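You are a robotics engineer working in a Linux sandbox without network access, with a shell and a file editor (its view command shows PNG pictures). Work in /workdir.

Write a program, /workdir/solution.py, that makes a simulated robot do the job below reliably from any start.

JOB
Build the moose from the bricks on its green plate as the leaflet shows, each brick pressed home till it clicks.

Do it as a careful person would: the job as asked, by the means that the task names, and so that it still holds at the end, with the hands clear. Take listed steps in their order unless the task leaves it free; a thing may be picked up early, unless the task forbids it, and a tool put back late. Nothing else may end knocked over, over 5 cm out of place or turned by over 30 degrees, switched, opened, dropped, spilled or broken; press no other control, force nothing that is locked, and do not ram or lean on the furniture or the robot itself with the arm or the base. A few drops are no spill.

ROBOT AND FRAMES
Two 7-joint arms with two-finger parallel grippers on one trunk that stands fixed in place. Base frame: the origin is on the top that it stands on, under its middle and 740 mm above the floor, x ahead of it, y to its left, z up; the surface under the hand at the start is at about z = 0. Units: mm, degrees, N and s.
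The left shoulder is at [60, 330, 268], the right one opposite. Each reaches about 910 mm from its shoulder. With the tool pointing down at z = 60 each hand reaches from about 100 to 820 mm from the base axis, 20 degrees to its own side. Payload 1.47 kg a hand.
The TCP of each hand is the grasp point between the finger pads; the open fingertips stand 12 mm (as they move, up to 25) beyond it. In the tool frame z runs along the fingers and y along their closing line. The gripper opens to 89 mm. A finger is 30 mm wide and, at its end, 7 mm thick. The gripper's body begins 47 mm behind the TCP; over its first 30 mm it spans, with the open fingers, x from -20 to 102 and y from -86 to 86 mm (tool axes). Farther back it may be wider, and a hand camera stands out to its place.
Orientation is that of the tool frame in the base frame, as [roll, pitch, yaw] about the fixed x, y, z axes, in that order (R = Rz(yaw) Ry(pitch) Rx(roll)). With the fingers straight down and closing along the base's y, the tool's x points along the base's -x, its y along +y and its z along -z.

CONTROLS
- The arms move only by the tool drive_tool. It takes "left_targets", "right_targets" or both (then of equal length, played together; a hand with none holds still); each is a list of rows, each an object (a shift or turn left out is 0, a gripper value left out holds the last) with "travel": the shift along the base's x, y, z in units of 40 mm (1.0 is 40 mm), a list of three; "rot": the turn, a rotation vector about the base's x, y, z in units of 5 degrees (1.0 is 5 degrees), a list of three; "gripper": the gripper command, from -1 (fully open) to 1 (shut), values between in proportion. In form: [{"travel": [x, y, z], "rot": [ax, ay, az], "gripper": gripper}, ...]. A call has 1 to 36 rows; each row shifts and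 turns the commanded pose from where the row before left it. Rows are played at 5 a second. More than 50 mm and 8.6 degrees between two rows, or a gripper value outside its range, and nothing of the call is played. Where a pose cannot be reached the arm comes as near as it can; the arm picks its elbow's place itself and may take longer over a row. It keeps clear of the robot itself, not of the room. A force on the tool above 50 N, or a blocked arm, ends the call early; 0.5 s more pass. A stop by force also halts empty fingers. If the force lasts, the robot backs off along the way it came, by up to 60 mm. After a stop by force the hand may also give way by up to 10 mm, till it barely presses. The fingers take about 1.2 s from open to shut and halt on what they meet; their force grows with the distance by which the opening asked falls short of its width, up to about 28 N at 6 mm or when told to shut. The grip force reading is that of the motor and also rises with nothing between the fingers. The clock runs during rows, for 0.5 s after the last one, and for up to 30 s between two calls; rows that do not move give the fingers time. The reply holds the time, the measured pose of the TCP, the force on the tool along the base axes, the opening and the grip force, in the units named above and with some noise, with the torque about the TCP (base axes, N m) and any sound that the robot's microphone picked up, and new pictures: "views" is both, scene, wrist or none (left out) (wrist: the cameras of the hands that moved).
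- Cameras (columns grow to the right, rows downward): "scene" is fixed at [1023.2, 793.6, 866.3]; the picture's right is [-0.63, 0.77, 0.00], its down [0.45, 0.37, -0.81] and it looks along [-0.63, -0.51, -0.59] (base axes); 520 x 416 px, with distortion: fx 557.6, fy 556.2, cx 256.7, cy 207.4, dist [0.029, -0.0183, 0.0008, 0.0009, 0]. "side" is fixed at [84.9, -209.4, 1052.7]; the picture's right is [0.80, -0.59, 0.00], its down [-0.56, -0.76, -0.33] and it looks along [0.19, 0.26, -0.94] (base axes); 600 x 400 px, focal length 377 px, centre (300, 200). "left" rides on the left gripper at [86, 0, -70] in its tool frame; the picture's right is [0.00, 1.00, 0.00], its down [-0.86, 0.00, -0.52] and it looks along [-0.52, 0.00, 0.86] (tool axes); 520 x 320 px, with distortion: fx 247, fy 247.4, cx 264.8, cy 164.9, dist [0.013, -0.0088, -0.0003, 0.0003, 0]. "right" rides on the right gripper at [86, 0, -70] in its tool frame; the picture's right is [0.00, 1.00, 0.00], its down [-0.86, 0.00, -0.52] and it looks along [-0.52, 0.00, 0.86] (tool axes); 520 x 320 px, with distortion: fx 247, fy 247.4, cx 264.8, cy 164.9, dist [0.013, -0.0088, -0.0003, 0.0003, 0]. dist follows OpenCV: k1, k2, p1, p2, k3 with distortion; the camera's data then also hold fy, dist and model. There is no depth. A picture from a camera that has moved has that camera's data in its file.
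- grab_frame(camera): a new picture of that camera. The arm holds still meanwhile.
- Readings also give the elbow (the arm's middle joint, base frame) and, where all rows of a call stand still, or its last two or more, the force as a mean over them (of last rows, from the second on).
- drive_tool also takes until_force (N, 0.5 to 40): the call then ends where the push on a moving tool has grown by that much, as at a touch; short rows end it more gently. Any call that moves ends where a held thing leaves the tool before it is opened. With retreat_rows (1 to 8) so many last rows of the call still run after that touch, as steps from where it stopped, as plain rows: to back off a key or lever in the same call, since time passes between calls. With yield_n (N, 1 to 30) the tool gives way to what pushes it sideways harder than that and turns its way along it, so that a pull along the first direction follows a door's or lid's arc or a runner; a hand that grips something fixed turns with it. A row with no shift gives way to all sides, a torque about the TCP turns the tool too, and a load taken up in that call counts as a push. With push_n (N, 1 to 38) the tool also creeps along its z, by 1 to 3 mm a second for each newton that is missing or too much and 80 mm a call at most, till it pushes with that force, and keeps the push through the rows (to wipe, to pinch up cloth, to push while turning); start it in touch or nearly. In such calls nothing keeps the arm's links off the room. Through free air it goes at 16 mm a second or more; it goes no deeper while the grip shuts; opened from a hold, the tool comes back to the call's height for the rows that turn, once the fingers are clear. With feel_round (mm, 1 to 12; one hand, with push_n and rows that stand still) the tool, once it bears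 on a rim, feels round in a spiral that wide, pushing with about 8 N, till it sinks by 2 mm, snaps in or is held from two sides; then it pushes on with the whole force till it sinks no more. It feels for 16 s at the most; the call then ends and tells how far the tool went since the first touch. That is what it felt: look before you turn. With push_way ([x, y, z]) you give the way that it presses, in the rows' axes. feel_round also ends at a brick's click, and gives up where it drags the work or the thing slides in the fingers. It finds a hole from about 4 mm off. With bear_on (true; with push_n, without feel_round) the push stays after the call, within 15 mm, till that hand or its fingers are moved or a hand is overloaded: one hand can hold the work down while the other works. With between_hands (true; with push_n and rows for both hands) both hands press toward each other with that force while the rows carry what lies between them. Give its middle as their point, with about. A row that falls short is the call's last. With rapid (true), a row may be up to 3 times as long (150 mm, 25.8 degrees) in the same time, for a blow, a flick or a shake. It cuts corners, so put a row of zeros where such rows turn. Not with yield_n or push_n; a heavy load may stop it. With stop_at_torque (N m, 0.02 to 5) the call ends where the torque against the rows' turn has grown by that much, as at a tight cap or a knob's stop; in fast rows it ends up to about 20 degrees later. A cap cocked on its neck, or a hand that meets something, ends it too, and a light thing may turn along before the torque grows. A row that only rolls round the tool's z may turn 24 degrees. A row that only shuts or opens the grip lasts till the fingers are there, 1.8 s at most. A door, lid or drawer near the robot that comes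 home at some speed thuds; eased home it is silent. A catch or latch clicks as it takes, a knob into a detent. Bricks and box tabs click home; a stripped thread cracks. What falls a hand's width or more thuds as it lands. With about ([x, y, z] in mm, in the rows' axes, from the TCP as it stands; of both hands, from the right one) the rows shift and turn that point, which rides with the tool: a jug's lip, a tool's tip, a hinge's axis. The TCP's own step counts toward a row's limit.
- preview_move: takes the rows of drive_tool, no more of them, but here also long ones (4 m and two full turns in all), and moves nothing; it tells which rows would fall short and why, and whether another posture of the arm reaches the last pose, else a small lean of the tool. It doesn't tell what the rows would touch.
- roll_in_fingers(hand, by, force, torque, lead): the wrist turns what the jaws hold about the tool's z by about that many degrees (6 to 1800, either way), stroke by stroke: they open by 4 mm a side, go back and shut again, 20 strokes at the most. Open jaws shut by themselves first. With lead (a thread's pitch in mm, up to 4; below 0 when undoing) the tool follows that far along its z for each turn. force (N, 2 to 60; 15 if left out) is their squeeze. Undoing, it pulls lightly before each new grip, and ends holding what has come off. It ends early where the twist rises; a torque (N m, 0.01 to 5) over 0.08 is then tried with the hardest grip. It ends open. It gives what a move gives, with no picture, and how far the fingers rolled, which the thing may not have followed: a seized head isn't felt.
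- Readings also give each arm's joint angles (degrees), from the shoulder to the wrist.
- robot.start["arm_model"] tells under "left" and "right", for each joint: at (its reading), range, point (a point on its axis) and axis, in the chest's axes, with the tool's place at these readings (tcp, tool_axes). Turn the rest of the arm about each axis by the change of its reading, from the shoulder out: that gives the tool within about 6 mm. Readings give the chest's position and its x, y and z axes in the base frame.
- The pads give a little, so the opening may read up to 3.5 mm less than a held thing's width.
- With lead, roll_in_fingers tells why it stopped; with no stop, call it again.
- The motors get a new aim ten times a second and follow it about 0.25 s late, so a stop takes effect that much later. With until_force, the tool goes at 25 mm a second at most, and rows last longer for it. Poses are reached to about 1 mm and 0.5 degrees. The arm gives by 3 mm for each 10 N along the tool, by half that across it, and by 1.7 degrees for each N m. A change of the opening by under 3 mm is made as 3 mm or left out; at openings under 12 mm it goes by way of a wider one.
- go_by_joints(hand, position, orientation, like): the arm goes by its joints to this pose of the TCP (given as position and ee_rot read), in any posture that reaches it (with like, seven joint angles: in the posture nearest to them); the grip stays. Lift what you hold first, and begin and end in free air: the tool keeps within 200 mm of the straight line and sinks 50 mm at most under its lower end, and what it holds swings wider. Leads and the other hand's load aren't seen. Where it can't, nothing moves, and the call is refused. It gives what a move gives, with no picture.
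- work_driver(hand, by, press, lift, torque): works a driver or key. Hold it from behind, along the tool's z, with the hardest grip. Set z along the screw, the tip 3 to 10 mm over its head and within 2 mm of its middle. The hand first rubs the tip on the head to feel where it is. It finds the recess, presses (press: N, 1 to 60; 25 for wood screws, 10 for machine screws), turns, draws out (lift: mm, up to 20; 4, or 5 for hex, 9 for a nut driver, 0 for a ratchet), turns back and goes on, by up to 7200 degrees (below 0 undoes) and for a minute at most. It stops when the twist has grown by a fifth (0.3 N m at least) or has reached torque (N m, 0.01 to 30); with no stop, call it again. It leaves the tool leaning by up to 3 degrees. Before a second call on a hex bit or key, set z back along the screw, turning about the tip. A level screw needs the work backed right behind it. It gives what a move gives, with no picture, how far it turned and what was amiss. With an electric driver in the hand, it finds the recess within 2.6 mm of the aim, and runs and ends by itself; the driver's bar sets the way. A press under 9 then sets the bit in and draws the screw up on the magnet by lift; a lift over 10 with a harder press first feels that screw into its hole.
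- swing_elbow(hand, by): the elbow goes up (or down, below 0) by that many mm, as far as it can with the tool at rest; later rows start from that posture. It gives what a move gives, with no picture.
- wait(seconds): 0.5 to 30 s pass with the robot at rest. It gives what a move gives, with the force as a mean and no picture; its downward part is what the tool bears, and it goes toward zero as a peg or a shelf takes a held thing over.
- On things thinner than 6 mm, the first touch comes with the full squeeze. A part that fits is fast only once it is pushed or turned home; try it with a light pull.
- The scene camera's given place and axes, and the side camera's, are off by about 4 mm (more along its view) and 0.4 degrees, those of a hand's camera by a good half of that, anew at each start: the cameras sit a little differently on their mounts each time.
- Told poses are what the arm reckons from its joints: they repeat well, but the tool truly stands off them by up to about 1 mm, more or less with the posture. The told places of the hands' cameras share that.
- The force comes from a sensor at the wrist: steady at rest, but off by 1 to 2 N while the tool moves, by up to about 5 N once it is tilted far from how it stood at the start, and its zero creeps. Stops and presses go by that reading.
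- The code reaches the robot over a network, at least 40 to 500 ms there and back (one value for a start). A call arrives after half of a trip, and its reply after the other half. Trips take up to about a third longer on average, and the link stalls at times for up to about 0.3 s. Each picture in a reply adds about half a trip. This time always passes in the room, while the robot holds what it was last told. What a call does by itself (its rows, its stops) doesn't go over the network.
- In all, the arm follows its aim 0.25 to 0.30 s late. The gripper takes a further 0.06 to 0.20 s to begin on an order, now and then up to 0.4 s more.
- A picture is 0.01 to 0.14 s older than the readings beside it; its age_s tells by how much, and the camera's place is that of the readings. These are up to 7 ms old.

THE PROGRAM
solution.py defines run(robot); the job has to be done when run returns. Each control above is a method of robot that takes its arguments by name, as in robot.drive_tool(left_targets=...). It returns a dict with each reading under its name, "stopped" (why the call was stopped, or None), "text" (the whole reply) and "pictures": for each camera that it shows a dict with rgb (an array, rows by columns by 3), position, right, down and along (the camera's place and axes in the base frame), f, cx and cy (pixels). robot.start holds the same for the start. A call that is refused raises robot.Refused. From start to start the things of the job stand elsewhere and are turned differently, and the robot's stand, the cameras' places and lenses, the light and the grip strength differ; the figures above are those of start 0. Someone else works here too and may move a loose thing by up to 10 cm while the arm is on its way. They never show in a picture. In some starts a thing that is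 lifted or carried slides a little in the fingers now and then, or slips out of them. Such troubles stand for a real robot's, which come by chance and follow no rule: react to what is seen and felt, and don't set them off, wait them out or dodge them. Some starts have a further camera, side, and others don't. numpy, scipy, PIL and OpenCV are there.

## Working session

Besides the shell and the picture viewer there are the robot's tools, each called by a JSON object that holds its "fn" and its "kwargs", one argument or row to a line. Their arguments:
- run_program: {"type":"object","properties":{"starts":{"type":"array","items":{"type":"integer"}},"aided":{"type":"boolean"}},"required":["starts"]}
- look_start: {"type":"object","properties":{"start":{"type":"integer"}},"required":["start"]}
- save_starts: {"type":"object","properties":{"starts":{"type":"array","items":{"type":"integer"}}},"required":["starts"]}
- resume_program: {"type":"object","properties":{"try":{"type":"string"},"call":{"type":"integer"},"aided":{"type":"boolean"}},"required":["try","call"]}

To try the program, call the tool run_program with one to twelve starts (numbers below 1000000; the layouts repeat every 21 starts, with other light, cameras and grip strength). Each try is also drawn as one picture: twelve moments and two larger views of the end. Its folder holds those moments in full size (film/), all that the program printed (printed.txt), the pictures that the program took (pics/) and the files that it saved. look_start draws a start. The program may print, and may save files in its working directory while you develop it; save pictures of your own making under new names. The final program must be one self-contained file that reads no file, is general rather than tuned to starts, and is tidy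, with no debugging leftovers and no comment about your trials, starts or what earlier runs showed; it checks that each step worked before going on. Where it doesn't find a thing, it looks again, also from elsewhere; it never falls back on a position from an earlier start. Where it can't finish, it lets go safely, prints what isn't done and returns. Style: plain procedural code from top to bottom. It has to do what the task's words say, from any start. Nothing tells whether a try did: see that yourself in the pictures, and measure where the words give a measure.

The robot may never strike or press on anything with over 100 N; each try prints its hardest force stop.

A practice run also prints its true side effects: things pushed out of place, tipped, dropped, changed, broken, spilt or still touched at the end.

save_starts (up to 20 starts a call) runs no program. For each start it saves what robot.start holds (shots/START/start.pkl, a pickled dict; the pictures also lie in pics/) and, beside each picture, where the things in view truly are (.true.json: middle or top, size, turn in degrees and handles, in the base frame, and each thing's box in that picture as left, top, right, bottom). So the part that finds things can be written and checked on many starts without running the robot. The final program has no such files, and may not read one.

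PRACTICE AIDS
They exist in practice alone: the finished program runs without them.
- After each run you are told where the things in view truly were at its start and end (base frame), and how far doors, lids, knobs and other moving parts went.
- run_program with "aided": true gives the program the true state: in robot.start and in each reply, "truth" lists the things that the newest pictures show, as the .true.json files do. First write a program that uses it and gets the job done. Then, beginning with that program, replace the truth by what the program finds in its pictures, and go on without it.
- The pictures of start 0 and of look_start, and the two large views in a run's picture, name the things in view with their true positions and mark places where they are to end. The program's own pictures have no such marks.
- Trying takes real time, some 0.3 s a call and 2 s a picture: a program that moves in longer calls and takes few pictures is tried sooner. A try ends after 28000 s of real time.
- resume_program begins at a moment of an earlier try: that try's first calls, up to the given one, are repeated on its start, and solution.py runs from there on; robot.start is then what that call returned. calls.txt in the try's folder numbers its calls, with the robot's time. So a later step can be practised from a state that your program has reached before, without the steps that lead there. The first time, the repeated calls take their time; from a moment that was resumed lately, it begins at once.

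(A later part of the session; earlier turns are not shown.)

```bash
cd /workdir/w; wc -l vis.py mot.py main.py hook.py; cat mk.sh; cat vis.py
```

```text
  634 vis.py
  261 mot.py
  619 main.py
   39 hook.py
 1553 total
#!/bin/bash
# dev build: mk.sh [extra.py]
cd /workdir/w; cat vis.py mot.py main.py hook.py $1 > ../solution.py; python3 -m pyflakes ../solution.py 2>/dev/null; python3 -c "import ast;ast.parse(open('/workdir/solution.py').read())"
from itertools import product

import cv2
import numpy as np
from scipy import fft
from scipy.optimize import linear_sum_assignment
from scipy.spatial.transform import Rotation

# Sizes of the bricks and of the mat, in mm.
PITCH, HIGH, THIN, PLAY = 16.0, 19.2, 6.4, 0.1
STUD_HIGH, STUD_R, HOLE_R, LIP, WALL = 4.2, 4.75, 3.0, 3.5, 2.0
MAT = 9.0

# The leaflet in its order: colour, shape, middle in stud columns and rows of the plate, height above the plate, turn.
LEAFLET = [
    ('grey', '2x2', 1.5, 1.5, 0, 0), ('grey', '2x2', 5.5, 1.5, 0, 0), ('white', '2x2', 8.5, 4.5, 0, 0),
    ('brown', '2x2', 1.5, 1.5, HIGH, 0), ('brown', '2x2', 5.5, 1.5, HIGH, 0), ('white', '2x2', 8.5, 4.5, HIGH, 0),
    ('brown', '2x6', 3.5, 1.5, 2 * HIGH, 0), ('yellow', '2x2', 8.5, 4.5, 2 * HIGH, 0),
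    ('brown', '2x3', 2, 1.5, 3 * HIGH, 0), ('brown', '2x4', 5.5, 1.5, 3 * HIGH, 0),
    ('brown', 'slope', 3.5, 1.5, 4 * HIGH, 180), ('brown', '2x4', 6.5, 1.5, 4 * HIGH, 0),
    ('brown', '2x2', 5.5, 1.5, 5 * HIGH, 0), ('black', 'long slope', 8, 1.5, 5 * HIGH, 0),
    ('beige', 'flat', 5.5, 1.5, 6 * HIGH, 90),
    ('beige', 'slope', 5.5, -0.5, 6 * HIGH + THIN, 90), ('beige', 'slope', 5.5, 3.5, 6 * HIGH + THIN, -90),
    ('beige', 'round', 6, -1, 7 * HIGH + THIN, 0), ('beige', 'round', 6, 4, 7 * HIGH + THIN, 0),
]
COLOURS = {'grey': (148, 150, 138), 'white': (248, 253, 223), 'brown': (110, 68, 18), 'yellow': (236, 170, 22),
           'beige': (228, 205, 132), 'black': (40, 31, 16), 'mat': (120, 170, 150), 'wood': (238, 205, 130)}

X, Y, Z = np.eye(3)
SIDE = {'left': 1, 'right': -1}
AREA, CELL = ((-80, -760), (620, 760)), 4
OUTER, INNER, LIMB = 0, 1, 2

DOWN = np.diag([-1.0, 1, -1])
OPEN, WRIST, SHOULDER, REST, LOW, FAR = 88.7, 200, (60, 330), (230, 620, 280), 76, 30
LOOK, LIFT, HOVER = 70, 40, 30
SURVEY = [(330, 520, 90), (330, 330, 90), (310, 160, 90), (400, 140, 10), (410, 150, 180), (410, 470, 180), (270, 530, 180),
          (100, 570, 180), (330, 520, -90), (330, 320, -90), (300, 120, -120), (270, 140, 180), (120, 130, 180), (120, 150, 135)]
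CALIBRATION = [(-130, 100), (-45, 140), (45, 100), (130, 140)]
NAMES = sorted({piece[1] for piece in LEAFLET})

MOUNT = {hand: np.eye(4) for hand in SIDE}
AIM, NOW, SCENE = {}, {}, {}


# ---------------------------------------------------------------- geometry

def turn(vector):
    return Rotation.from_rotvec(vector, degrees=True).as_matrix()


def turn_of(matrix):
    return Rotation.from_matrix(matrix).as_rotvec(degrees=True)


def pose(place=(0, 0, 0), rotation=np.eye(3)):
    frame = np.eye(4)
    frame[:3, :3], frame[:3, 3] = rotation, place
    return frame


def inverse(frame):
    return pose(-frame[:3, 3] @ frame[:3, :3], frame[:3, :3].T)


def apply(frame, points):
    return points @ frame[:3, :3].T + frame[:3, 3]


def nudged(frame, step):
    return pose(frame[:3, 3] + step[:3], turn(step[3:]) @ frame[:3, :3])


def difference(frame, other):
    return np.r_[frame[:3, 3] - other[:3, 3], turn_of(frame[:3, :3] @ other[:3, :3].T)]


def unit(vectors):
    return vectors / (np.linalg.norm(vectors, axis=-1, keepdims=True) + 1e-9)


def angle_between(first, second):
    return np.degrees(np.arccos(np.clip(unit(first) @ unit(second), -1, 1)))


def grid_points(low, high, step, z):
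    xs, ys = np.meshgrid(np.arange(low[0], high[0], step), np.arange(low[1], high[1], step), indexing='ij')
    return np.dstack([xs, ys, np.full(xs.shape, z)]).astype(float)


def box(frame, low, high):
    low, high = np.array(low, float), np.array(high, float)
    return frame @ pose((low + high) / 2), (high - low) / 2


def rod(start, end, radius):
    axis = unit(end - start)
    across = unit(np.cross(axis, X if abs(axis[0]) < 0.9 else Y))
    frame = pose(start, np.c_[across, np.cross(axis, across), axis])
    return box(frame, (-radius, -radius, 0), (radius, radius, np.linalg.norm(end - start)))


def first_hit(eye, rays, boxes):
    """Where each ray first enters a box, in lengths of that ray."""
    nearest = np.full(len(rays), np.inf)
    for frame, half in boxes:
        origin = (eye - frame[:3, 3]) @ frame[:3, :3]
        slope = 1 / (frame[:3, :3].T @ rays.T + 1e-12)
        middle, spread = -origin[:, None] * slope, half[:, None] * np.abs(slope)
        enter, leave = (middle - spread).max(0), (middle + spread).min(0)
        nearest = np.where((enter < leave) & (enter > 0), np.minimum(nearest, enter), nearest)
    return nearest


# ---------------------------------------------------------------- shapes
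# An edge point is a row: place, direction, the normals of its two faces, its kind, its weight,
# the response that chance would give it, and whether it belongs to the body.

def line_edge(start, end, first, second, traits):
    count = max(1, round(np.linalg.norm(end - start) / 2.5))
    return [np.r_[start + (end - start) * (k + 0.5) / count, unit(end - start), first, second, traits] for k in range(count)]


def ring_edge(middle, radius, face, outward, traits):
    spokes = turn(np.outer(np.linspace(0, 360, round(2.5 * radius), endpoint=False), Z)) @ X
    return [np.r_[middle + radius * spoke, np.cross(Z, spoke), face, outward * spoke, traits] for spoke in spokes]


def barrel_edges(middle, radius, height):
    edges = []
    for angle in range(0, 360, 15):
        foot = middle + radius * turn(Z * angle) @ X
        edges += line_edge(foot, foot + Z * height, turn(Z * (angle - 7.5)) @ X, turn(Z * (angle + 7.5)) @ X, (LIMB, 1, 0, 1))
    return edges


def make_shape(long, wide, height, sloped=False):
    """A piece with its origin in the middle of its underside; a slope falls toward x."""
    a, b = long * PITCH / 2 - PLAY, wide * PITCH / 2 - PLAY
    body, faint = (OUTER, 1, 0.03, 1), (OUTER, 0.7, 0.3, 1)
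    edges = []
    if long == 1:
        edges += ring_edge(Z * height, a, Z, 1, body) + ring_edge(Z * 0, a, -Z, 1, body) + ring_edge(Z * 0, STUD_R, -Z, 0, body)
        edges += barrel_edges(Z * 0, a, height) + barrel_edges(Z * height, STUD_R, STUD_HIGH)
    else:
        far_end = [(a, LIP), (PITCH - a, height)] if sloped else [(a, height)]
        profile = np.array([(x, 0, z) for x, z in [(-a, 0), (a, 0), *far_end, (-a, height)]])
        following = np.roll(profile, -1, 0)
        normals = unit(np.cross(Y, profile - following)) * -1
        for k, corner in enumerate(profile):
            edges += line_edge(corner - b * Y, corner + b * Y, normals[k - 1], normals[k], faint if sloped and k in (2, 3) else body)
            for side in (-Y, Y):
                edges += line_edge(corner + b * side, following[k] + b * side, normals[k], side, body)
    studs = np.array([((i - (long - 1) / 2) * PITCH, (j - (wide - 1) / 2) * PITCH, height)
                      for i in range(1 if sloped else long) for j in range(wide)])
    for foot in studs:
        edges += ring_edge(foot + Z * STUD_HIGH, STUD_R, Z, 1, (OUTER, 0.3, 0.2, 0))
        edges += ring_edge(foot + Z * STUD_HIGH, HOLE_R, Z, 0, (OUTER, 0.7, 0.25, 0))
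        edges += ring_edge(foot, STUD_R, Z, 1, (INNER, 0.5, 0.3, 0))
    return {'edges': np.array(edges), 'studs': studs, 'half': np.array([a, b, height / 2]), 'height': height, 'sloped': sloped, 'long': long,
            'radius': a if long == 1 else np.hypot(a, b), 'repeat': 360 if sloped else 0 if long == 1 else 90 if long == wide else 180}


SHAPES = {'2x2': make_shape(2, 2, HIGH), '2x3': make_shape(3, 2, HIGH), '2x4': make_shape(4, 2, HIGH), '2x6': make_shape(6, 2, HIGH),
          'flat': make_shape(6, 2, THIN), 'slope': make_shape(2, 2, HIGH, True), 'long slope': make_shape(3, 2, HIGH, True),
          'round': make_shape(1, 1, HIGH), 'plate': make_shape(10, 6, THIN)}


def corners(shape):
    a, b, h = shape['half']
    return np.array([(x, y, z) for x in (-a, a) for y in (-b, b) for z in (0, 2 * h)])


def middle_of(shape, frame):
    return apply(frame, Z * shape['height'] / 2)


def footprint(shape, frame, points):
    """How far points lie outside a piece, seen from above."""
    hull = cv2.convexHull(apply(frame, corners(shape))[:, :2].astype(np.float32))[:, 0]
    sides = unit(np.roll(hull, -1, 0) - hull) @ [[0, -1], [1, 0]]
    return ((points[..., None, :2] - hull) * sides).sum(-1).max(-1)


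def resting(shape, rotation, place, ground):
    points = corners(shape) @ rotation.T
    return pose(np.r_[place[:2] - points[:, :2].mean(0), ground - points[:, 2].min()], rotation)


def finger_reach(width):
    return np.interp(width, [0, 16, 32, 40, 50, 70, 89], [24.3, 25.3, 24.7, 24.0, 22.8, 18.6, 12.1])


def hand_boxes(tool, width):
    """The gripper as boxes: first the two fingers, then their links, the body and the camera."""
    tip, inner = finger_reach(width), width / 2
    sides = [tool, tool @ pose(rotation=turn(Z * 180))]
    boxes = [box(side, (-15, inner, tip - 30), (15, inner + 8, tip)) for side in sides]
    boxes += [box(side, (-15, inner, tip - 60), (15, inner + 16, tip - 25)) for side in sides]
    boxes += [box(side, (-18, inner, tip - 100), (18, inner + 42, tip - 55)) for side in sides]
    return boxes + [box(tool, (-24, -52, -80), (24, 52, -47)), box(tool, (-40, -52, -230), (40, 52, -80)),
                    box(tool, (-58, -18, -115), (-30, 18, -72)), box(tool, (35, -22, -125), (108, 22, -58))]


def drum(frame, radius, low, high):
    """An upright cylinder as four boxes."""
    return [box(frame @ pose(rotation=turn(Z * yaw)), (-0.93 * radius, -0.39 * radius, low), (0.93 * radius, 0.39 * radius, high))
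            for yaw in (0, 45, 90, 135)]


def stand_boxes():
    boxes = drum(pose(), 51, 0, 45) + [box(pose(), (-115, -28, 40), (70, 28, 97)), rod(Z * 90, np.array([-150, 0, 620.0]), 20)]
    for side in SIDE.values():
        foot = pose((SHOULDER[0], SHOULDER[1] * side, 0))
        boxes += drum(foot, 53, 0, 330) + drum(foot, 65, 0, 11) + [box(foot, (-100, -40, 0), (0, 40, 60))]
    return boxes


STAND = stand_boxes()


# ---------------------------------------------------------------- pictures

def make_view(picture, hand, tool):
    """A hand camera's picture without distortion, with its edges."""
    f, cx, cy = picture['f'], picture['cx'], picture['cy']
    size = picture['rgb'].shape[1::-1]
    lens = np.array([[f, 0, cx], [0, picture.get('fy', f), cy], [0, 0, 1]])
    maps = cv2.initUndistortRectifyMap(lens, np.array(picture.get('dist', np.zeros(5)), float), None,
                                       np.array([[f, 0, cx], [0, f, cy], [0, 0, 1]]), size, cv2.CV_32FC1)
    rgb = cv2.remap(picture['rgb'].astype(np.float32), *maps, cv2.INTER_CUBIC, borderMode=cv2.BORDER_REPLICATE).clip(0, 255)
    smooth, level = cv2.GaussianBlur(rgb, (0, 0), 0.6), cv2.GaussianBlur(rgb, (0, 0), 2.5) + 14
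    gx, gy = (cv2.Scharr(smooth, -1, *way) / 32 / level for way in ((1, 0), (0, 1)))
    tensor = np.dstack([(gx * gx).mean(2), (gx * gy).mean(2), (gy * gy).mean(2)])
    dimness = (level ** -2).mean(2)
    grain = np.percentile((tensor[..., 0] + tensor[..., 2]) / dimness, 20)
    tensor /= (0.022 ** 2 + 4 * grain * dimness)[..., None]
    field = np.dstack([tensor[..., 0] - tensor[..., 2], 2 * tensor[..., 1]]) / (tensor[..., :1] + tensor[..., 2:] + 1)
    axes = Rotation.from_matrix(np.c_[picture['right'], picture['down'], picture['along']]).as_matrix()
    return {'hand': hand, 'tool': tool, 'told': pose(picture['position'], axes), 'f': f, 'centre': np.array([cx, cy]),
            'rgb': rgb.astype(np.uint8), 'tensor': tensor.astype(np.float16), 'field': field.astype(np.float16),
            'depth': np.full(rgb.shape[:2], 1e4, np.float16)}


def screened(view, boxes):
    """The view with what lies behind these boxes counted as unseen."""
    eye, size = camera(view), view['depth'].shape
    rows, columns = np.mgrid[1:size[0]:2, 1:size[1]:2]
    rays = np.c_[(np.c_[columns.ravel(), rows.ravel()] - view['centre']) / view['f'], np.ones(rows.size)] @ eye[:3, :3].T
    depth = first_hit(eye[:3, 3], rays, boxes).reshape(rows.shape).clip(0, 1e4).astype(np.float32)
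    depth = cv2.resize(cv2.erode(depth, np.ones((5, 5))), size[::-1], interpolation=cv2.INTER_NEAREST)
    return dict(view, depth=np.minimum(view['depth'], depth).astype(np.float16))


def camera(view):
    return view['told'] @ MOUNT[view['hand']]


def project(view, points):
    """Pixels and depths of points, and whether the camera sees them."""
    frame = camera(view)
    local = (points - frame[:3, 3]) @ frame[:3, :3]
    depth = np.maximum(local[..., 2], 1e-3)
    pixels = view['centre'] + view['f'] * local[..., :2] / depth[..., None]
    rows, columns = view['depth'].shape
    inside = (np.abs(pixels - [columns / 2, rows / 2]) < [columns / 2 - 4, rows / 2 - 4]).all(-1)
    at = np.where(inside[..., None], pixels, 0).astype(int)
    return pixels, depth, inside & (depth < view['depth'][at[..., 1], at[..., 0]])


def sample(image, pixels, blur=0.0):
    grid = np.clip(pixels, 0, np.array(image.shape[1::-1]) - 1).reshape(len(pixels), -1, 2)
    low, high = (grid.min((0, 1)) - 3 * blur).clip(0).astype(int), (grid.max((0, 1)) + 3 * blur).astype(int) + 2
    patch = image[low[1]:high[1], low[0]:high[0]].astype(np.float32)
    if blur:
        patch = cv2.GaussianBlur(patch, (0, 0), blur)
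    values = cv2.remap(patch, (grid - low).astype(np.float32), None, cv2.INTER_LINEAR, borderMode=cv2.BORDER_REPLICATE)
    return values.reshape(pixels.shape[:-1] + image.shape[2:])


def best_views(views, place, most=5, radius=18):
    """The views that show a place nearest, most fully and in the best light."""
    ring = place + radius * np.array([[0, 0, 0], X, Y, -X, -Y])
    rated = []
    for k, view in enumerate(views):
        pixels, _, seen = project(view, ring)
        if seen.mean() > 0.5:
            light = min(sample(view['rgb'], pixels).mean() + 5, 50)
            rated.append((-seen.mean() ** 2 * light ** 0.5 / np.linalg.norm(camera(view)[:3, 3] - place), k))
    return [views[k] for _, k in sorted(rated)[:most]]


# ---------------------------------------------------------------- fitting shapes to pictures

def facing(edges, eye):
    """Which edge points show from an eye, and which of them lie on the outline."""
    sight = eye[..., None, :] - edges[:, :3]
    first, second = (sight * edges[:, 6:9]).sum(-1) > 0, (sight * edges[:, 9:12]).sum(-1) > 0
    return np.choose(edges[:, 12].astype(int), [first | second, first & second, first ^ second]), first ^ second


def outline(view, edges, frame, boxes=()):
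    """The edge points that a view shows: places, pixels, normals, pixels per mm, weights and chance responses."""
    eye = camera(view)[:3, 3]
    shows, rim = facing(edges, apply(inverse(frame), eye))
    edges, rim = edges[shows], rim[shows]
    points = apply(frame, edges[:, :3])
    pixels, depth, seen = project(view, points)
< truncated lines 318-353 >
...gy, 0) / (energy + 2.5)
    size = np.sqrt(across)
    before, here, after = size[:, :-2], size[:, 1:-1], size[:, 2:]
    offset = steps[1:-1] + np.clip(0.5 * (after - before) / np.maximum(2 * here - before - after, 1e-6), -0.5, 0.5)
    merit = ((here >= before) & (here > after)) * quality[:, 1:-1] * np.exp(-0.5 * (offset / window[:, None]) ** 2)
    best = np.arange(len(points)), merit.argmax(1)
    push = np.c_[normals, -((pixels - view['centre']) * normals).sum(1) / view['f']] @ camera(view)[:3, :3].T * scale[:, None]
    return np.c_[push, np.cross(points, push)], offset[best], weights * merit[best] ** 2 / (merit.sum(1) + 1e-6)


def about(frame):
    """Turns a small motion about a frame's origin (mm, degrees) into a twist about the base's origin."""
    twist = np.eye(6)
    twist[:3, 3:] = np.cross(np.eye(3), frame[:3, 3])
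    twist[:, 3:] *= np.pi / 180
    return twist


def refine(views, edges, start, freedom, reaches=(2.5, 2, 1.5, 1, 1, 0.7), boxes=lambda frame: (), axes=np.eye(3)):
    """Draw a pose onto the views' edges; freedom tells how far it may shift along and turn about the axes."""
    both = np.kron(np.eye(2), axes)
    frame, stiffness = start, both @ np.diag(1 / np.array(freedom, float) ** 2) @ both.T
    for reach in reaches:
        slopes, offsets, weights = map(np.concatenate, zip(*[edge_equations(view, edges, frame, reach, boxes(frame)) for view in views]))
        slopes = slopes @ about(frame)
        weighted = slopes.T * weights / 2
        frame = nudged(frame, np.linalg.solve(weighted @ slopes + stiffness, weighted @ offsets - stiffness @ difference(frame, start)))
    return frame


def search(views, shape, frames, shift, step=1.5):
    """The best of these poses of a shape when each may slide level by up to shift, with its score."""
    edges, frames = shape['edges'], np.array(frames)
    middle = middle_of(shape, frames[0]) + Z * 0.3 * shape['height']
    size = fft.next_fast_len(int(2 * (shape['radius'] + shift + 14) / step))
    low = middle[:2] - size * step / 2
    points = edges[:, :3] @ frames[:, :3, :3].transpose(0, 2, 1) + frames[:, None, :3, 3]
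    tangents = edges[:, 3:6] @ frames[:, :3, :3].transpose(0, 2, 1)
    spectrum, norm = 0, 1e-6
    for view in views:
        eye = camera(view)[:3, 3]
        pixels, depth, seen = project(view, grid_points(low, low + (size - 0.5) * step, step, middle[2]))
        scale = view['f'] / max(depth[size // 2, size // 2], 60)
        field = sample(view['field'], pixels, 0.6 * step * scale) * seen[..., None]
        along = (project(view, points + tangents * 0.5)[0] - project(view, points)[0]) @ [1, 1j] * 2 / scale
        weights = edges[:, 13] * np.abs(along).clip(0, 1.2) * facing(edges, ((eye - frames[:, :3, 3])[:, None] @ frames[:, :3, :3])[:, 0])[0]
        cast = eye + (points - eye) * ((middle[2] - eye[2]) / (points[..., 2:] - eye[2]))
        cells = np.rint((cast[..., :2] - low) / step).astype(int) % size
        templates = np.zeros((len(frames), size, size), np.complex64)
        np.add.at(templates, (np.arange(len(frames))[:, None], cells[..., 0], cells[..., 1]),
                  (-weights * np.exp(2j * np.angle(along))).astype(np.complex64))
        spectrum = spectrum + fft.fft2(templates, overwrite_x=True).conj() * fft.fft2(field[..., 0] + 1j * field[..., 1])
        norm = norm + weights.sum(1)
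    slides = np.arange(-int(shift / step), int(shift / step) + 1)
    scores = fft.ifft2(spectrum, overwrite_x=True).real[:, slides[:, None], slides] / np.sqrt(norm)[:, None, None]
    k, i, j = np.unravel_index(scores.argmax(), scores.shape)
    return scores[k, i, j], pose((slides[i] * step, slides[j] * step, 0)) @ frames[k]


def calibrate(views, frame):
    """Fit the mounts of both hand cameras and the plate's pose to views of the plate."""
    edges = SHAPES['plate']['edges']
    mounts = np.concatenate([difference(MOUNT[hand], pose()) for hand in SIDE])
    stiffness = np.r_[[1e-3] * 6, np.tile([1 / 5, 1 / 5, 1 / 16, 12, 12, 12], 2)]
    for reach in (7, 7, 5, 4, 3, 3, 2, 2, 1.5, 1, 1, 0.7):
        normal, pull = np.diag(stiffness), -stiffness * np.r_[np.zeros(6), mounts]
        for view in views:
            slopes, offsets, weights = edge_equations(view, edges[edges[:, 15] > 0] if reach > 2.5 else edges, frame, reach)
            eye, first = camera(view), 6 if view['hand'] == 'left' else 12
            full = np.zeros((len(slopes), 18))
            full[:, :6] = slopes @ about(frame)
            full[:, first:first + 6] = -slopes @ about(eye) @ np.kron(np.eye(2), eye[:3, :3])
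            weighted = full.T * weights * 20 / (weights.sum() + 20)
            normal, pull = normal + weighted @ full, pull + weighted @ offsets
        step = np.linalg.solve(normal, pull)
        frame, mounts = nudged(frame, step[:6]), mounts + step[6:]
        MOUNT.update(left=nudged(pose(), mounts[:6]), right=nudged(pose(), mounts[6:]))
    return frame


# ---------------------------------------------------------------- finding things

def chart(views, measure, z):
    """Each view's measure on the cells of the work area, and how well the view sees each cell."""
    points = grid_points(*AREA, CELL, z)
    values, weights = [], []
    for view in views:
        pixels, _, seen = project(view, points)
        values.append(sample(measure(view), pixels))
        weights.append((seen * (250 / np.linalg.norm(points - camera(view)[:3, 3], axis=-1)) ** 3).astype(np.float32))
    return np.array(values), np.array(weights)


def mosaic(views):
    colours, weights = chart(views, lambda view: cv2.GaussianBlur(view['rgb'], (0, 0), 1.2), MAT)
    weights = weights * (colours.mean(-1) + 5)
    return cv2.split(np.einsum('vxyc,vxy->xyc', colours, weights) / (weights.sum(0)[..., None] + 0.1))


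def cornerness(view):
    tensor = view['tensor'].astype(np.float32)
    tensor /= tensor[..., :1] + tensor[..., 2:] + 10
    xx, xy, yy = cv2.split(cv2.GaussianBlur(tensor, (0, 0), 5))
    return xx + yy - np.hypot(xx - yy, 2 * xy)


def clutter(views):
    """How much the views agree that something with corners lies on each cell."""
    values, weights = chart(views, cornerness, 20)
    mean = np.exp((np.log(values + 0.02) * weights).sum(0) / (weights.sum(0) + 1e-6)) * (weights.sum(0) > 0.1)
    return cv2.GaussianBlur(mean, (0, 0), 1.5)


def peak(values):
    return np.r_[AREA[0] + CELL * np.array(np.unravel_index(values.argmax(), values.shape)), 0.0]


def find_mat(views):
    red, green, _ = mosaic(views)
    mask = cv2.morphologyEx((green > 1.08 * red).astype(np.uint8), cv2.MORPH_OPEN, np.ones((3, 3)))
    count, labels, stats, _ = cv2.connectedComponentsWithStats(mask)
    if count < 2:
        return None
    mask = labels == 1 + stats[1:, cv2.CC_STAT_AREA].argmax()
    mask &= (mask.sum(1) > 0.45 * mask.sum(1).max())[:, None] & (mask.sum(0) > 0.45 * mask.sum(0).max())
    middle, sides, angle = cv2.minAreaRect(np.argwhere(mask).astype(np.float32) * CELL)
    return pose(np.r_[np.add(middle, AREA[0]), 0], turn(Z * angle)), np.array(sides) / 2 - 1


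def off_mat(mat, points):
    """How far points lie outside the mat (below 0: inside)."""
    frame, half = mat
    return (np.abs(apply(inverse(frame), points)[..., :2]) - half).max(-1)


def find_plate(views):
    red, green, blue = mosaic(views)
    place = peak(cv2.blur((green - np.maximum(red, blue)).clip(0, None), (24, 24)))
    shape = SHAPES['plate']
    return search(best_views(views, place, 4, 60), shape, [resting(shape, turn(Z * yaw), place, MAT - 2) for yaw in range(0, 180, 3)], 50, 2.5)[1]


def stances(shape, place, mat):
    """The poses in which a piece may rest around a place, in groups of one tilt and height."""
    frame, half = mat
    radius, gap, local = shape['radius'], off_mat(mat, place), apply(inverse(frame), place)
    bases = [(np.eye(3), shape['repeat'])] + [(turn(Y * 90), 360)] * (shape['long'] == 1)
    groups = []
    for base, repeat in bases:
        spins = turn(np.outer(np.linspace(0, repeat, max(1, round(repeat * max(radius, 18) / 260)), endpoint=False), Z)) @ base
        for ground in [0.0] * int(gap > -10) + [MAT] * int(gap < radius):
            groups.append([resting(shape, spin, place, ground) for spin in spins])
        for axis in (0, 1):
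            if max(gap, abs(abs(local[axis]) - half[axis])) < radius + 10:
                hinge = np.cross(Z, frame[:3, axis] * np.sign(local[axis]))
                groups += [[resting(shape, turn(hinge * tilt) @ spin, place, 0) for spin in spins] for tilt in (11, 23)]
    return groups


def tint(views, shape, frame, mat):
    """A piece's colour in the light that the ground around it shows, as logarithms."""
    a, b, h = shape['half']
    if shape['sloped']:
        spots = [(x, y, np.interp(x, [PITCH - a, a], [HIGH, LIP])) for x in (20 - a, a - 6) for y in (-9, 0, 9)]
    elif shape['long'] == 1:
        spots = [(x, y, 2 * h) for x in (-4.4, 4.4) for y in (-4.4, 4.4)]
    else:
        spots = [(x, y, 2 * h) for x in np.arange(PITCH - a, a - 8, PITCH) for y in (-12, 0, 12)] + [(4 - a, 0, 2 * h), (a - 4, 0, 2 * h)]
    spots = apply(frame, np.array(spots))
    around = grid_points(frame[:2, 3] - a - 30, frame[:2, 3] + a + 30, 5, 0).reshape(-1, 3)
    gap, side = footprint(shape, frame, around), off_mat(mat, around)
    near = (gap > 6) & (gap < 18) & (np.abs(side) > 8)
    around, on_mat = around[near], side[near] < 0
    around[:, 2] = MAT * on_mat
    ground = np.log(np.where(on_mat[:, None], COLOURS['mat'], COLOURS['wood']))
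    values, weights = [], []
    for view in views:
        eye = camera(view)[:3, 3]
        pixels, _, seen = project(view, spots)
        beside, _, free = project(view, around)
        free &= first_hit(eye, around - eye, [box(frame, (-a - 2, -b - 2, 0), (a + 2, b + 2, 2 * h + 6))]) > 1
        if seen.sum() > 2 and free.sum() > 5:
            light = np.log(sample(view['rgb'], beside[free]) + 4) - ground[free]
            values.append(np.median(np.log(sample(view['rgb'], pixels[seen]) + 4), 0) - np.median(light, 0))
            weights.append(np.exp(2 * min(np.percentile(light.mean(1), 20), -0.3)))
    if not values:
        return None
    return np.percentile(values, 40, axis=0, weights=weights, method='inverted_cdf')


def colour_gap(shade, colour):
    if shade is None:
        return 0.5
    gap = shade - np.log(COLOURS[colour])
    return np.hypot(1.5 * gap[:2].mean(), 0.6 * (gap[0] - gap[2]))


def guesses(views, place, mat, names):
    """Shapes and poses that might explain what lies at a place."""
    views = best_views(views, place * [1, 1, 0] + Z * 18)
    if not views:
        return []
    rough = [(*search(views[:4], SHAPES[name], group, SHAPES[name]['half'][0] + 6), name)
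             for name in names for group in stances(SHAPES[name], place, mat)]
    rough.sort(key=lambda item: -item[0])
    found = []
    for k, (score, start, name) in enumerate(rough):
        if score < 0.45 * rough[0][0] * (name != 'round') or sum(other[2] == name for other in rough[:k]) >= 3:
            continue
        shape = SHAPES[name]
        level = abs(off_mat(mat, start[:3, 3])) > shape['radius'] + 5
        for start in [start] + [start @ pose(Z * HIGH, turn(Y * 180))] * int(name == 'round' and start[2, 2] < 0.5):
            frame = refine(views, shape['edges'], start, [5, 5, 1, 0.3, 0.3, 10] if level else [5, 5, 3, 6, 6, 10], (2.5, 2, 1.5, 1, 1))
            score, mean = evidence(views, shape['edges'], frame)
            if mean > 0.06 and clear_of_stand(apply(frame, corners(shape) * 0.7)).all():
                found.append({'shape': name, 'pose': frame, 'score': score, 'mean': mean})
    return found


def clear_of_stand(points):
    """Whether points lie ahead of the table's rear edge and beside the feet of the arms and the trunk."""
    x, y = points[..., 0], np.abs(points[..., 1])
    return (x > -50) & (np.hypot(x - 60, y - 330) > 62) & (np.hypot(x, y) > 50) & ((x > 60) | (np.abs(y - 330) > 45))


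def settle(pool, known):
    """The best guesses that don't overlap, each with the other shapes that it might have."""
    things = []
    for guess in sorted(pool, key=lambda item: -item['score']):
        if any(overlap(guess, other) for other in known):
            continue
        rivals = [thing for thing in things if overlap(guess, thing)]
        if not rivals:
            things.append(dict(guess, options={guess['shape']: guess}))
        elif len(rivals) == 1:
            rivals[0]['options'].setdefault(guess['shape'], guess)
    return things


def overlap(first, second):
    if np.linalg.norm(first['pose'][:2, 3] - second['pose'][:2, 3]) > SHAPES[first['shape']]['radius'] + SHAPES[second['shape']]['radius'] + 20:
        return False

    def inside(one, other):
        spots = np.array([(x, y, 1) for x in np.linspace(-0.85, 0.85, 7) for y in (-0.8, 0, 0.8)]) * SHAPES[one['shape']]['half']
        return (footprint(SHAPES[other['shape']], other['pose'], apply(one['pose'], spots)) < -2).any()
    return inside(first, second) or inside(second, first)


def find_things(views, mat, known, names, region, tries):
    """Things in a region of the chart that aren't among the known ones, the clearest first."""
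    cells = grid_points(*AREA, CELL, 0)
    busy = clutter(views) * region
    pool, things = [], []
    for _ in range(tries):
        for thing in known + [thing for thing in things if thing['mean'] > 0.2]:
            busy[footprint(SHAPES[thing['shape']], thing['pose'], cells) < 15] = 0
        if busy.max() < 0.08:
            break
        place = peak(busy)
        busy[np.linalg.norm(cells - place, axis=-1) < 22] = 0
        pool += guesses(views, place, mat, names)
        things = settle(pool, known)
    for thing in things:
        shape = SHAPES[thing['shape']]
        thing['tint'] = tint(best_views(views, middle_of(shape, thing['pose']), 7), shape, thing['pose'], mat)
    return things


def likeness(thing, colour, name):
    """How well a thing passes for a piece of the leaflet; below 0 it doesn't."""
    if name not in thing['options']:
        return -1
    option = thing['options'][name]
    return 2 * option['score'] / thing['score'] - 1.9 + 1.8 * min(option['mean'] / 0.25, 1) - min(colour_gap(thing['tint'], colour), 1.2)


def match_up(things, wanted):
    """For each wanted piece the thing that is taken for it, or None."""
    merit = np.array([[likeness(thing, *piece[:2]) for thing in things] + [0.0] * len(wanted) for piece in wanted])
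    return [things[k] if k < len(things) else None for k in linear_sum_assignment(-merit)[1]]


def far_edge(mat):
    return apply(mat[0], np.array([(x, y, 0) for x in (-1, 1) for y in (-1, 1)]) * np.r_[mat[1], 0])[:, 0].max()


def work_region(mat):
    cells = grid_points(*AREA, CELL, 0)
    region = (cells[..., 0] < far_edge(mat) - 15) & (np.abs(cells[..., 1] - mat[0][1, 3]) < 520)
    return region & (cv2.erode(clear_of_stand(cells).astype(np.uint8), np.ones((7, 7))) > 0)
```

```bash
cd /workdir/w; sed -n 312,358p vis.py; echo ------; cat mot.py
```

```text
    weights = edges[:, 13] * np.linalg.norm(along, axis=1).clip(0, 1.2)
    chance = edges[:, 14] + 0.3 * rim * edges[:, 15]
    return [values[seen] for values in (points, pixels, unit(along) @ [[0, 1], [-1, 0]], scale, weights, chance)]


def edge_strength(tensor, normals):
    nx, ny = normals[..., 0], normals[..., 1]
    return np.maximum(tensor[..., 0] * nx * nx + 2 * tensor[..., 1] * nx * ny + tensor[..., 2] * ny * ny, 0)


def evidence(views, edges, frame, boxes=()):
    """By how much the views' edges agree with a pose beyond chance: as a sum for each view, and as a mean."""
    total, weight = 0, 1e-6
    for view in views:
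        _, pixels, normals, _, weights, chance = outline(view, edges, frame, boxes)
        if len(pixels):
            tensor = sample(view['tensor'], pixels)
            energy = tensor[:, 0] + tensor[:, 2]
            total += ((2 * edge_strength(tensor, normals) - energy) / (energy + 1) - chance) @ weights
            weight += weights.sum()
    return total / max(len(views), 1), total / weight


def edge_equations(view, edges, frame, reach, boxes=()):
    """For each edge point: how a twist moves it across itself, how far off the picture's edge lies, and a weight."""
    points, pixels, normals, scale, weights, _ = outline(view, edges, frame, boxes)
    if len(points) < 10:
        return np.zeros((0, 6)), np.zeros(0), np.zeros(0)
    window = np.maximum(reach * scale, 1.0)
    steps = np.arange(-int(2 * window.max()) - 1, int(2 * window.max()) + 1.1)
    tensor = sample(view['tensor'], pixels[:, None] + steps[:, None] * normals[:, None])
    across, energy = edge_strength(tensor, normals[:, None]), tensor[..., 0] + tensor[..., 2]
    quality = np.maximum(2 * across - energy, 0) / (energy + 2.5)
    size = np.sqrt(across)
    before, here, after = size[:, :-2], size[:, 1:-1], size[:, 2:]
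    offset = steps[1:-1] + np.clip(0.5 * (after - before) / np.maximum(2 * here - before - after, 1e-6), -0.5, 0.5)
    merit = ((here >= before) & (here > after)) * quality[:, 1:-1] * np.exp(-0.5 * (offset / window[:, None]) ** 2)
    best = np.arange(len(points)), merit.argmax(1)
    push = np.c_[normals, -((pixels - view['centre']) * normals).sum(1) / view['f']] @ camera(view)[:3, :3].T * scale[:, None]
    return np.c_[push, np.cross(points, push)], offset[best], weights * merit[best] ** 2 / (merit.sum(1) + 1e-6)


def about(frame):
    """Turns a small motion about a frame's origin (mm, degrees) into a twist about the base's origin."""
    twist = np.eye(6)
    twist[:3, 3:] = np.cross(np.eye(3), frame[:3, 3])
    twist[:, 3:] *= np.pi / 180
------


# ---------------------------------------------------------------- the arms

def order(control, **arguments):
    NOW['reading'] = getattr(NOW['robot'], control)(**arguments)
    NOW['clicks'] += sum('click' in line for line in NOW['reading']['text'].splitlines() if line.startswith('heard'))
    if any(l.startswith('heard') and l != 'heard: click' for l in heard()): note('  ', heard())  #dev
    return NOW['reading']


def tool_of(hand):
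    reading = NOW['reading']
    return pose(reading[hand + '_position'], Rotation.from_euler('xyz', reading[hand + '_ee_rot'], degrees=True).as_matrix())


def width_of(hand):
    return NOW['reading'][hand + '_grip_width']


def force_of(hand):
    return np.array(NOW['reading'][hand + '_contact_force'])


def other_hand(hand):
    return 'left' if hand == 'right' else 'right'


def hanging(place, yaw):
    return pose(place, turn(Z * yaw) @ DOWN)


def backed(frame, by):
    return frame @ pose(-Z * by)


def raised(frame, by):
    return pose(Z * by) @ frame


def posture(hand, frame):
    """The wrist's distance and azimuth from the shoulder, the tool's height, its twist against the arm and its lean."""
    wrist = apply(frame, -WRIST * Z) - (SHOULDER[0], SHOULDER[1] * SIDE[hand], 0)
    azimuth = np.degrees(np.arctan2(wrist[1], wrist[0]))
    lean = unit(np.cross(-Z, frame[:3, 2])) * angle_between(-Z, frame[:3, 2])
    ahead = turn(-lean) @ frame[:3, 0]
    twist = (np.degrees(np.arctan2(ahead[1], ahead[0])) - azimuth + 180) % 360 - 180
    return np.r_[np.hypot(wrist[0], wrist[1]), azimuth, frame[2, 3], twist, lean]


def from_posture(hand, values):
    distance, azimuth, height, twist = values[:4]
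    rotation = turn(values[4:]) @ turn(Z * (twist + azimuth + 180)) @ DOWN
    wrist = turn(Z * azimuth) @ X * distance + (SHOULDER[0], SHOULDER[1] * SIDE[hand], 0)
    return pose(np.r_[wrist[:2] + WRIST * rotation[:2, 2], height], rotation)


def between(hand, start, end, step=46, swing=8):
    """Poses from after start to end, swinging about the shoulder and never across the wrist's stop."""
    first = posture(hand, start)
    change = posture(hand, end) - first
    if abs(change[3]) > 345:
        change[3] -= 360 * np.sign(change[3])
    trial = [from_posture(hand, first + change * part) for part in np.linspace(0, 1, 9)]
    steps = np.array([difference(b, a) for a, b in zip(trial, trial[1:])])
    count = int(8 * max(np.linalg.norm(steps[:, :3], axis=1).max() / step, np.linalg.norm(steps[:, 3:], axis=1).max() / swing)) + 1
    return [from_posture(hand, first + change * (k + 1) / count) for k in range(count)]


def rows_through(hand, frames, **pace):
    poses = [AIM[hand]]
    for frame in frames:
        poses += between(hand, poses[-1], frame, **pace)
    steps = [difference(b, a) for a, b in zip(poses, poses[1:])]
    return [{'travel': (step[:3] / 40).tolist(), 'rot': (step[3:] / 5).tolist()} for step in steps]


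def in_reach(hand, frames):
    try:
        text = NOW['robot'].preview_move(**{hand + '_targets': rows_through(hand, frames, step=130, swing=35)})['text']
    except NOW['robot'].Refused:
        note('   refused', __import__('sys').exc_info()[1])  #dev
        return False
    NOW['preview'] = text  #dev
    return 'every row is in reach' in text


def command(hand, frames, width=None, step=46, **options):
    """Send the tool through poses; tells whether nothing stopped it."""
    rows = rows_through(hand, frames, step=step)
    if width is not None:
        rows[0]['gripper'] = 1 - 2 * width / OPEN
    for first in range(0, len(rows), 36):
        if order('drive_tool', **{hand + '_targets': rows[first:first + 36]}, **options)['stopped']:
            if options.get('until_force', 9) > 2: note('  stopped', hand, NOW['reading']['stopped'][:90], np.round(difference(tool_of(hand), frames[-1]), 1))  #dev
            AIM[hand] = tool_of(hand)
            return False
    AIM[hand] = frames[-1]
    return True


def drive(hand, frames, width=None, step=46, **options):
    """Move the tool through poses in free air; tells whether it got to the last."""
    if not command(hand, frames, width, step, **options):
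        return False
    miss = difference(tool_of(hand), frames[-1])
    if np.linalg.norm(miss[:3]) < 4 and np.linalg.norm(miss[3:]) < 2:
        return True
    note('  missed', hand, np.round(miss, 1), heard())  #dev
    AIM[hand] = tool_of(hand)
    return False


def steady(hand):
    """The motors follow their aim in coarse steps, so a reading at rest only draws the reckoned aim part of the way."""
    AIM[hand] = nudged(AIM[hand], 0.45 * difference(tool_of(hand), AIM[hand]))


def home_in(hand, frame):
    """Correct the tool's place till it lies over a pose."""
    for _ in range(4):
        if np.linalg.norm(difference(tool_of(hand), frame)[:2]) < 0.45:
            break
        steady(hand)
        drive(hand, [frame])


def set_width(hand, width):
    order('drive_tool', **{hand + '_targets': [{'gripper': 1 - 2 * width / OPEN}]})


def go_by_joints(hand, frame):
    """Take a pose with the elbow up and in line with the hand."""
    _, azimuth, _, twist = posture(hand, frame)[:4]
    try:
        order('go_by_joints', hand=hand, position=frame[:3, 3].tolist(),
              orientation=Rotation.from_matrix(frame[:3, :3]).as_euler('xyz', degrees=True).tolist(),
              like=[-SIDE[hand] * azimuth, -15, 0, 125, 0, 70, SIDE[hand] * twist])
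    except NOW['robot'].Refused:
        note('  joints refused', __import__('sys').exc_info()[1])  #dev
        return
    AIM[hand] = tool_of(hand)


def snapshot(hand):
    other = other_hand(hand)
    view = make_view(NOW['reading']['pictures'][hand], hand, tool_of(hand))
    blockers = hand_boxes(tool_of(hand), width_of(hand))[:6] + hand_boxes(tool_of(other), width_of(other)) + STAND
    keep(view, hand, blockers)  #dev
    return screened(view, blockers)


def look(hand):
    order('drive_tool', **{hand + '_targets': [{}]}, views='wrist')
    steady(hand)
    return snapshot(hand)


# ---------------------------------------------------------------- keeping clear

def shape_boxes(name, frame, studs=STUD_HIGH, grow=0.0):
    a, b, h = SHAPES[name]['half'] + grow
    top = 2 * h - grow + studs
    if SHAPES[name]['sloped']:
        return [box(frame, (-a, -b, -grow), (PITCH - a, b, top)), box(frame, (-a, -b, -grow), (a, b, LIP + grow))] + [
            box(frame @ pose((a, 0, LIP + grow), turn(Y * np.degrees(np.arctan2(HIGH - LIP, 2 * a - PITCH)))),
                (-np.hypot(HIGH - LIP, 2 * a - PITCH), -b, -LIP), (0, b, 0))]
    if name == 'round':
        return drum(frame, a, -grow, top)
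    return [box(frame, (-a, -b, -grow), (a, b, top))]


def seat(piece):
    """Where a piece of the leaflet belongs, in the plate's frame."""
    _, _, column, row, height, yaw = piece
    return pose(((column - 4.5) * PITCH, (row - 2.5) * PITCH, THIN + height), turn(Z * yaw))


def model_boxes(plate, built, **sizes):
    return shape_boxes('plate', plate, **sizes) + [part for piece in built for part in shape_boxes(piece[1], plate @ seat(piece), **sizes)]


def ground_boxes():
    frame, half = SCENE['mat']
    return [box(pose(), (-60, -900, -50), (900, 900, 0)), box(frame, (*-half, 0), (*half, MAT))]


def obstacles(without=None):
    """The things on the table, as boxes."""
    leaflet = box(pose((far_edge(SCENE['mat']), SCENE['mat'][0][1, 3], 0), turn(Y * 25)), (0, -330, 0), (60, 330, 310))
    loose = [part for thing in SCENE['loose'] if thing is not without for part in shape_boxes(thing['shape'], thing['pose'])]
    return [leaflet] + loose + model_boxes(SCENE['plate'], SCENE['built'])


def gaps(boxes, others):
    """The gap from each box to the nearest of the others (below 0: they overlap), by separating axes."""
    first, first_half = map(np.array, zip(*boxes))
    second, second_half = map(np.array, zip(*others))
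    apart = first[:, None, :3, 3] - second[:, :3, 3]
    outside = np.linalg.norm((np.abs(np.einsum('nmi,mij->nmj', apart, second[:, :3, :3])) - second_half).clip(0), axis=-1)
    n, m = np.nonzero(outside - np.linalg.norm(first_half, axis=1)[:, None] < FAR)
    one, two = first[n, :3, :3].transpose(0, 2, 1), second[m, :3, :3].transpose(0, 2, 1)
    axes = np.concatenate([one, two, unit(np.cross(one[:, :, None], two[:, None]).reshape(-1, 9, 3))], 1)
    spans = np.abs(axes @ one.transpose(0, 2, 1)) @ first_half[n, :, None] + np.abs(axes @ two.transpose(0, 2, 1)) @ second_half[m, :, None]
    separation = np.where(np.linalg.norm(axes, axis=-1) > 0.5, (np.abs(axes @ apart[n, m, :, None]) - spans)[..., 0], -np.inf).max(1)
    nearest = np.full(len(first), float(FAR))
    np.minimum.at(nearest, n, separation)
    return nearest


def carried_boxes(tool, width, load):
    return hand_boxes(tool, width) + (shape_boxes(load['shape'], tool @ load['grip']) if load else [])


def route(hand, start, end, width, load, others):
    """Poses that lead from start to end as low as the things on the table allow, or None."""
    way = [start] + between(hand, start, end, 35, 16)
    others = others + ground_boxes()
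    heights = []
    for frame in way[1:-1]:
        for height in range(LOW, 330, 15):
            boxes = carried_boxes(raised(frame, height - frame[2, 3]), width, load)
            if gaps(boxes, others).min() > 16 and gaps(boxes, STAND).min() > 2:
                heights.append(height)
                break
        else:
            return None
    heights = np.array([start[2, 3], *heights, end[2, 3]])
    needed = np.r_[0, heights[1:-1], 0]
    heights = np.maximum.reduce([heights, np.roll(needed, 1), np.roll(needed, -1)])
    heights = np.minimum(np.maximum.accumulate(heights), np.maximum.accumulate(heights[::-1])[::-1])
    bends = [k for k in range(len(way)) if k in (0, len(way) - 1) or np.ptp(heights[k - 1:k + 2]) > 0.1]
    frames = [raised(way[k], heights[k] - way[k][2, 3]) for k in bends] + [end]
    return [frame for before, frame in zip([start] + frames, frames) if np.abs(difference(frame, before)).max() > 0.1] or [end]


def travel(hand, end, width=None):
    """Bring the hand and what it holds to a pose; tells whether it got there."""
    frames = route(hand, AIM[hand], end, width_of(hand) if width is None else width, SCENE['load'].get(hand), obstacles())
    return frames is not None and in_reach(hand, frames) and drive(hand, frames, width)


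def park(hand):
    """Bring a hand to its place of rest and set its elbow."""
    values = posture(hand, hanging((REST[0], REST[1] * SIDE[hand], REST[2]), 0))
    values[3] = np.clip(posture(hand, AIM[hand])[3], -100, 100)
    rest = from_posture(hand, values)
    if np.linalg.norm(AIM[hand][:3, 3] - rest[:3, 3]) > 20:
        if not travel(hand, rest):
            note('  park by joints', hand, NOW.get('preview', '')[-200:])  #dev
            drive(hand, [backed(AIM[hand], 60)])
            drive(hand, [raised(AIM[hand], max(REST[2] - AIM[hand][2, 3], 0))])
        go_by_joints(hand, rest)


def make_ready(hand):
    """Clear the way for a hand, and unwind its shoulder if it has to be."""
    park(other_hand(hand))
    if abs(NOW['reading'][hand + '_joint angles'][2]) > 70:
        note('  unwind', hand, NOW['reading'][hand + '_joint angles'])  #dev
        park(hand)
```

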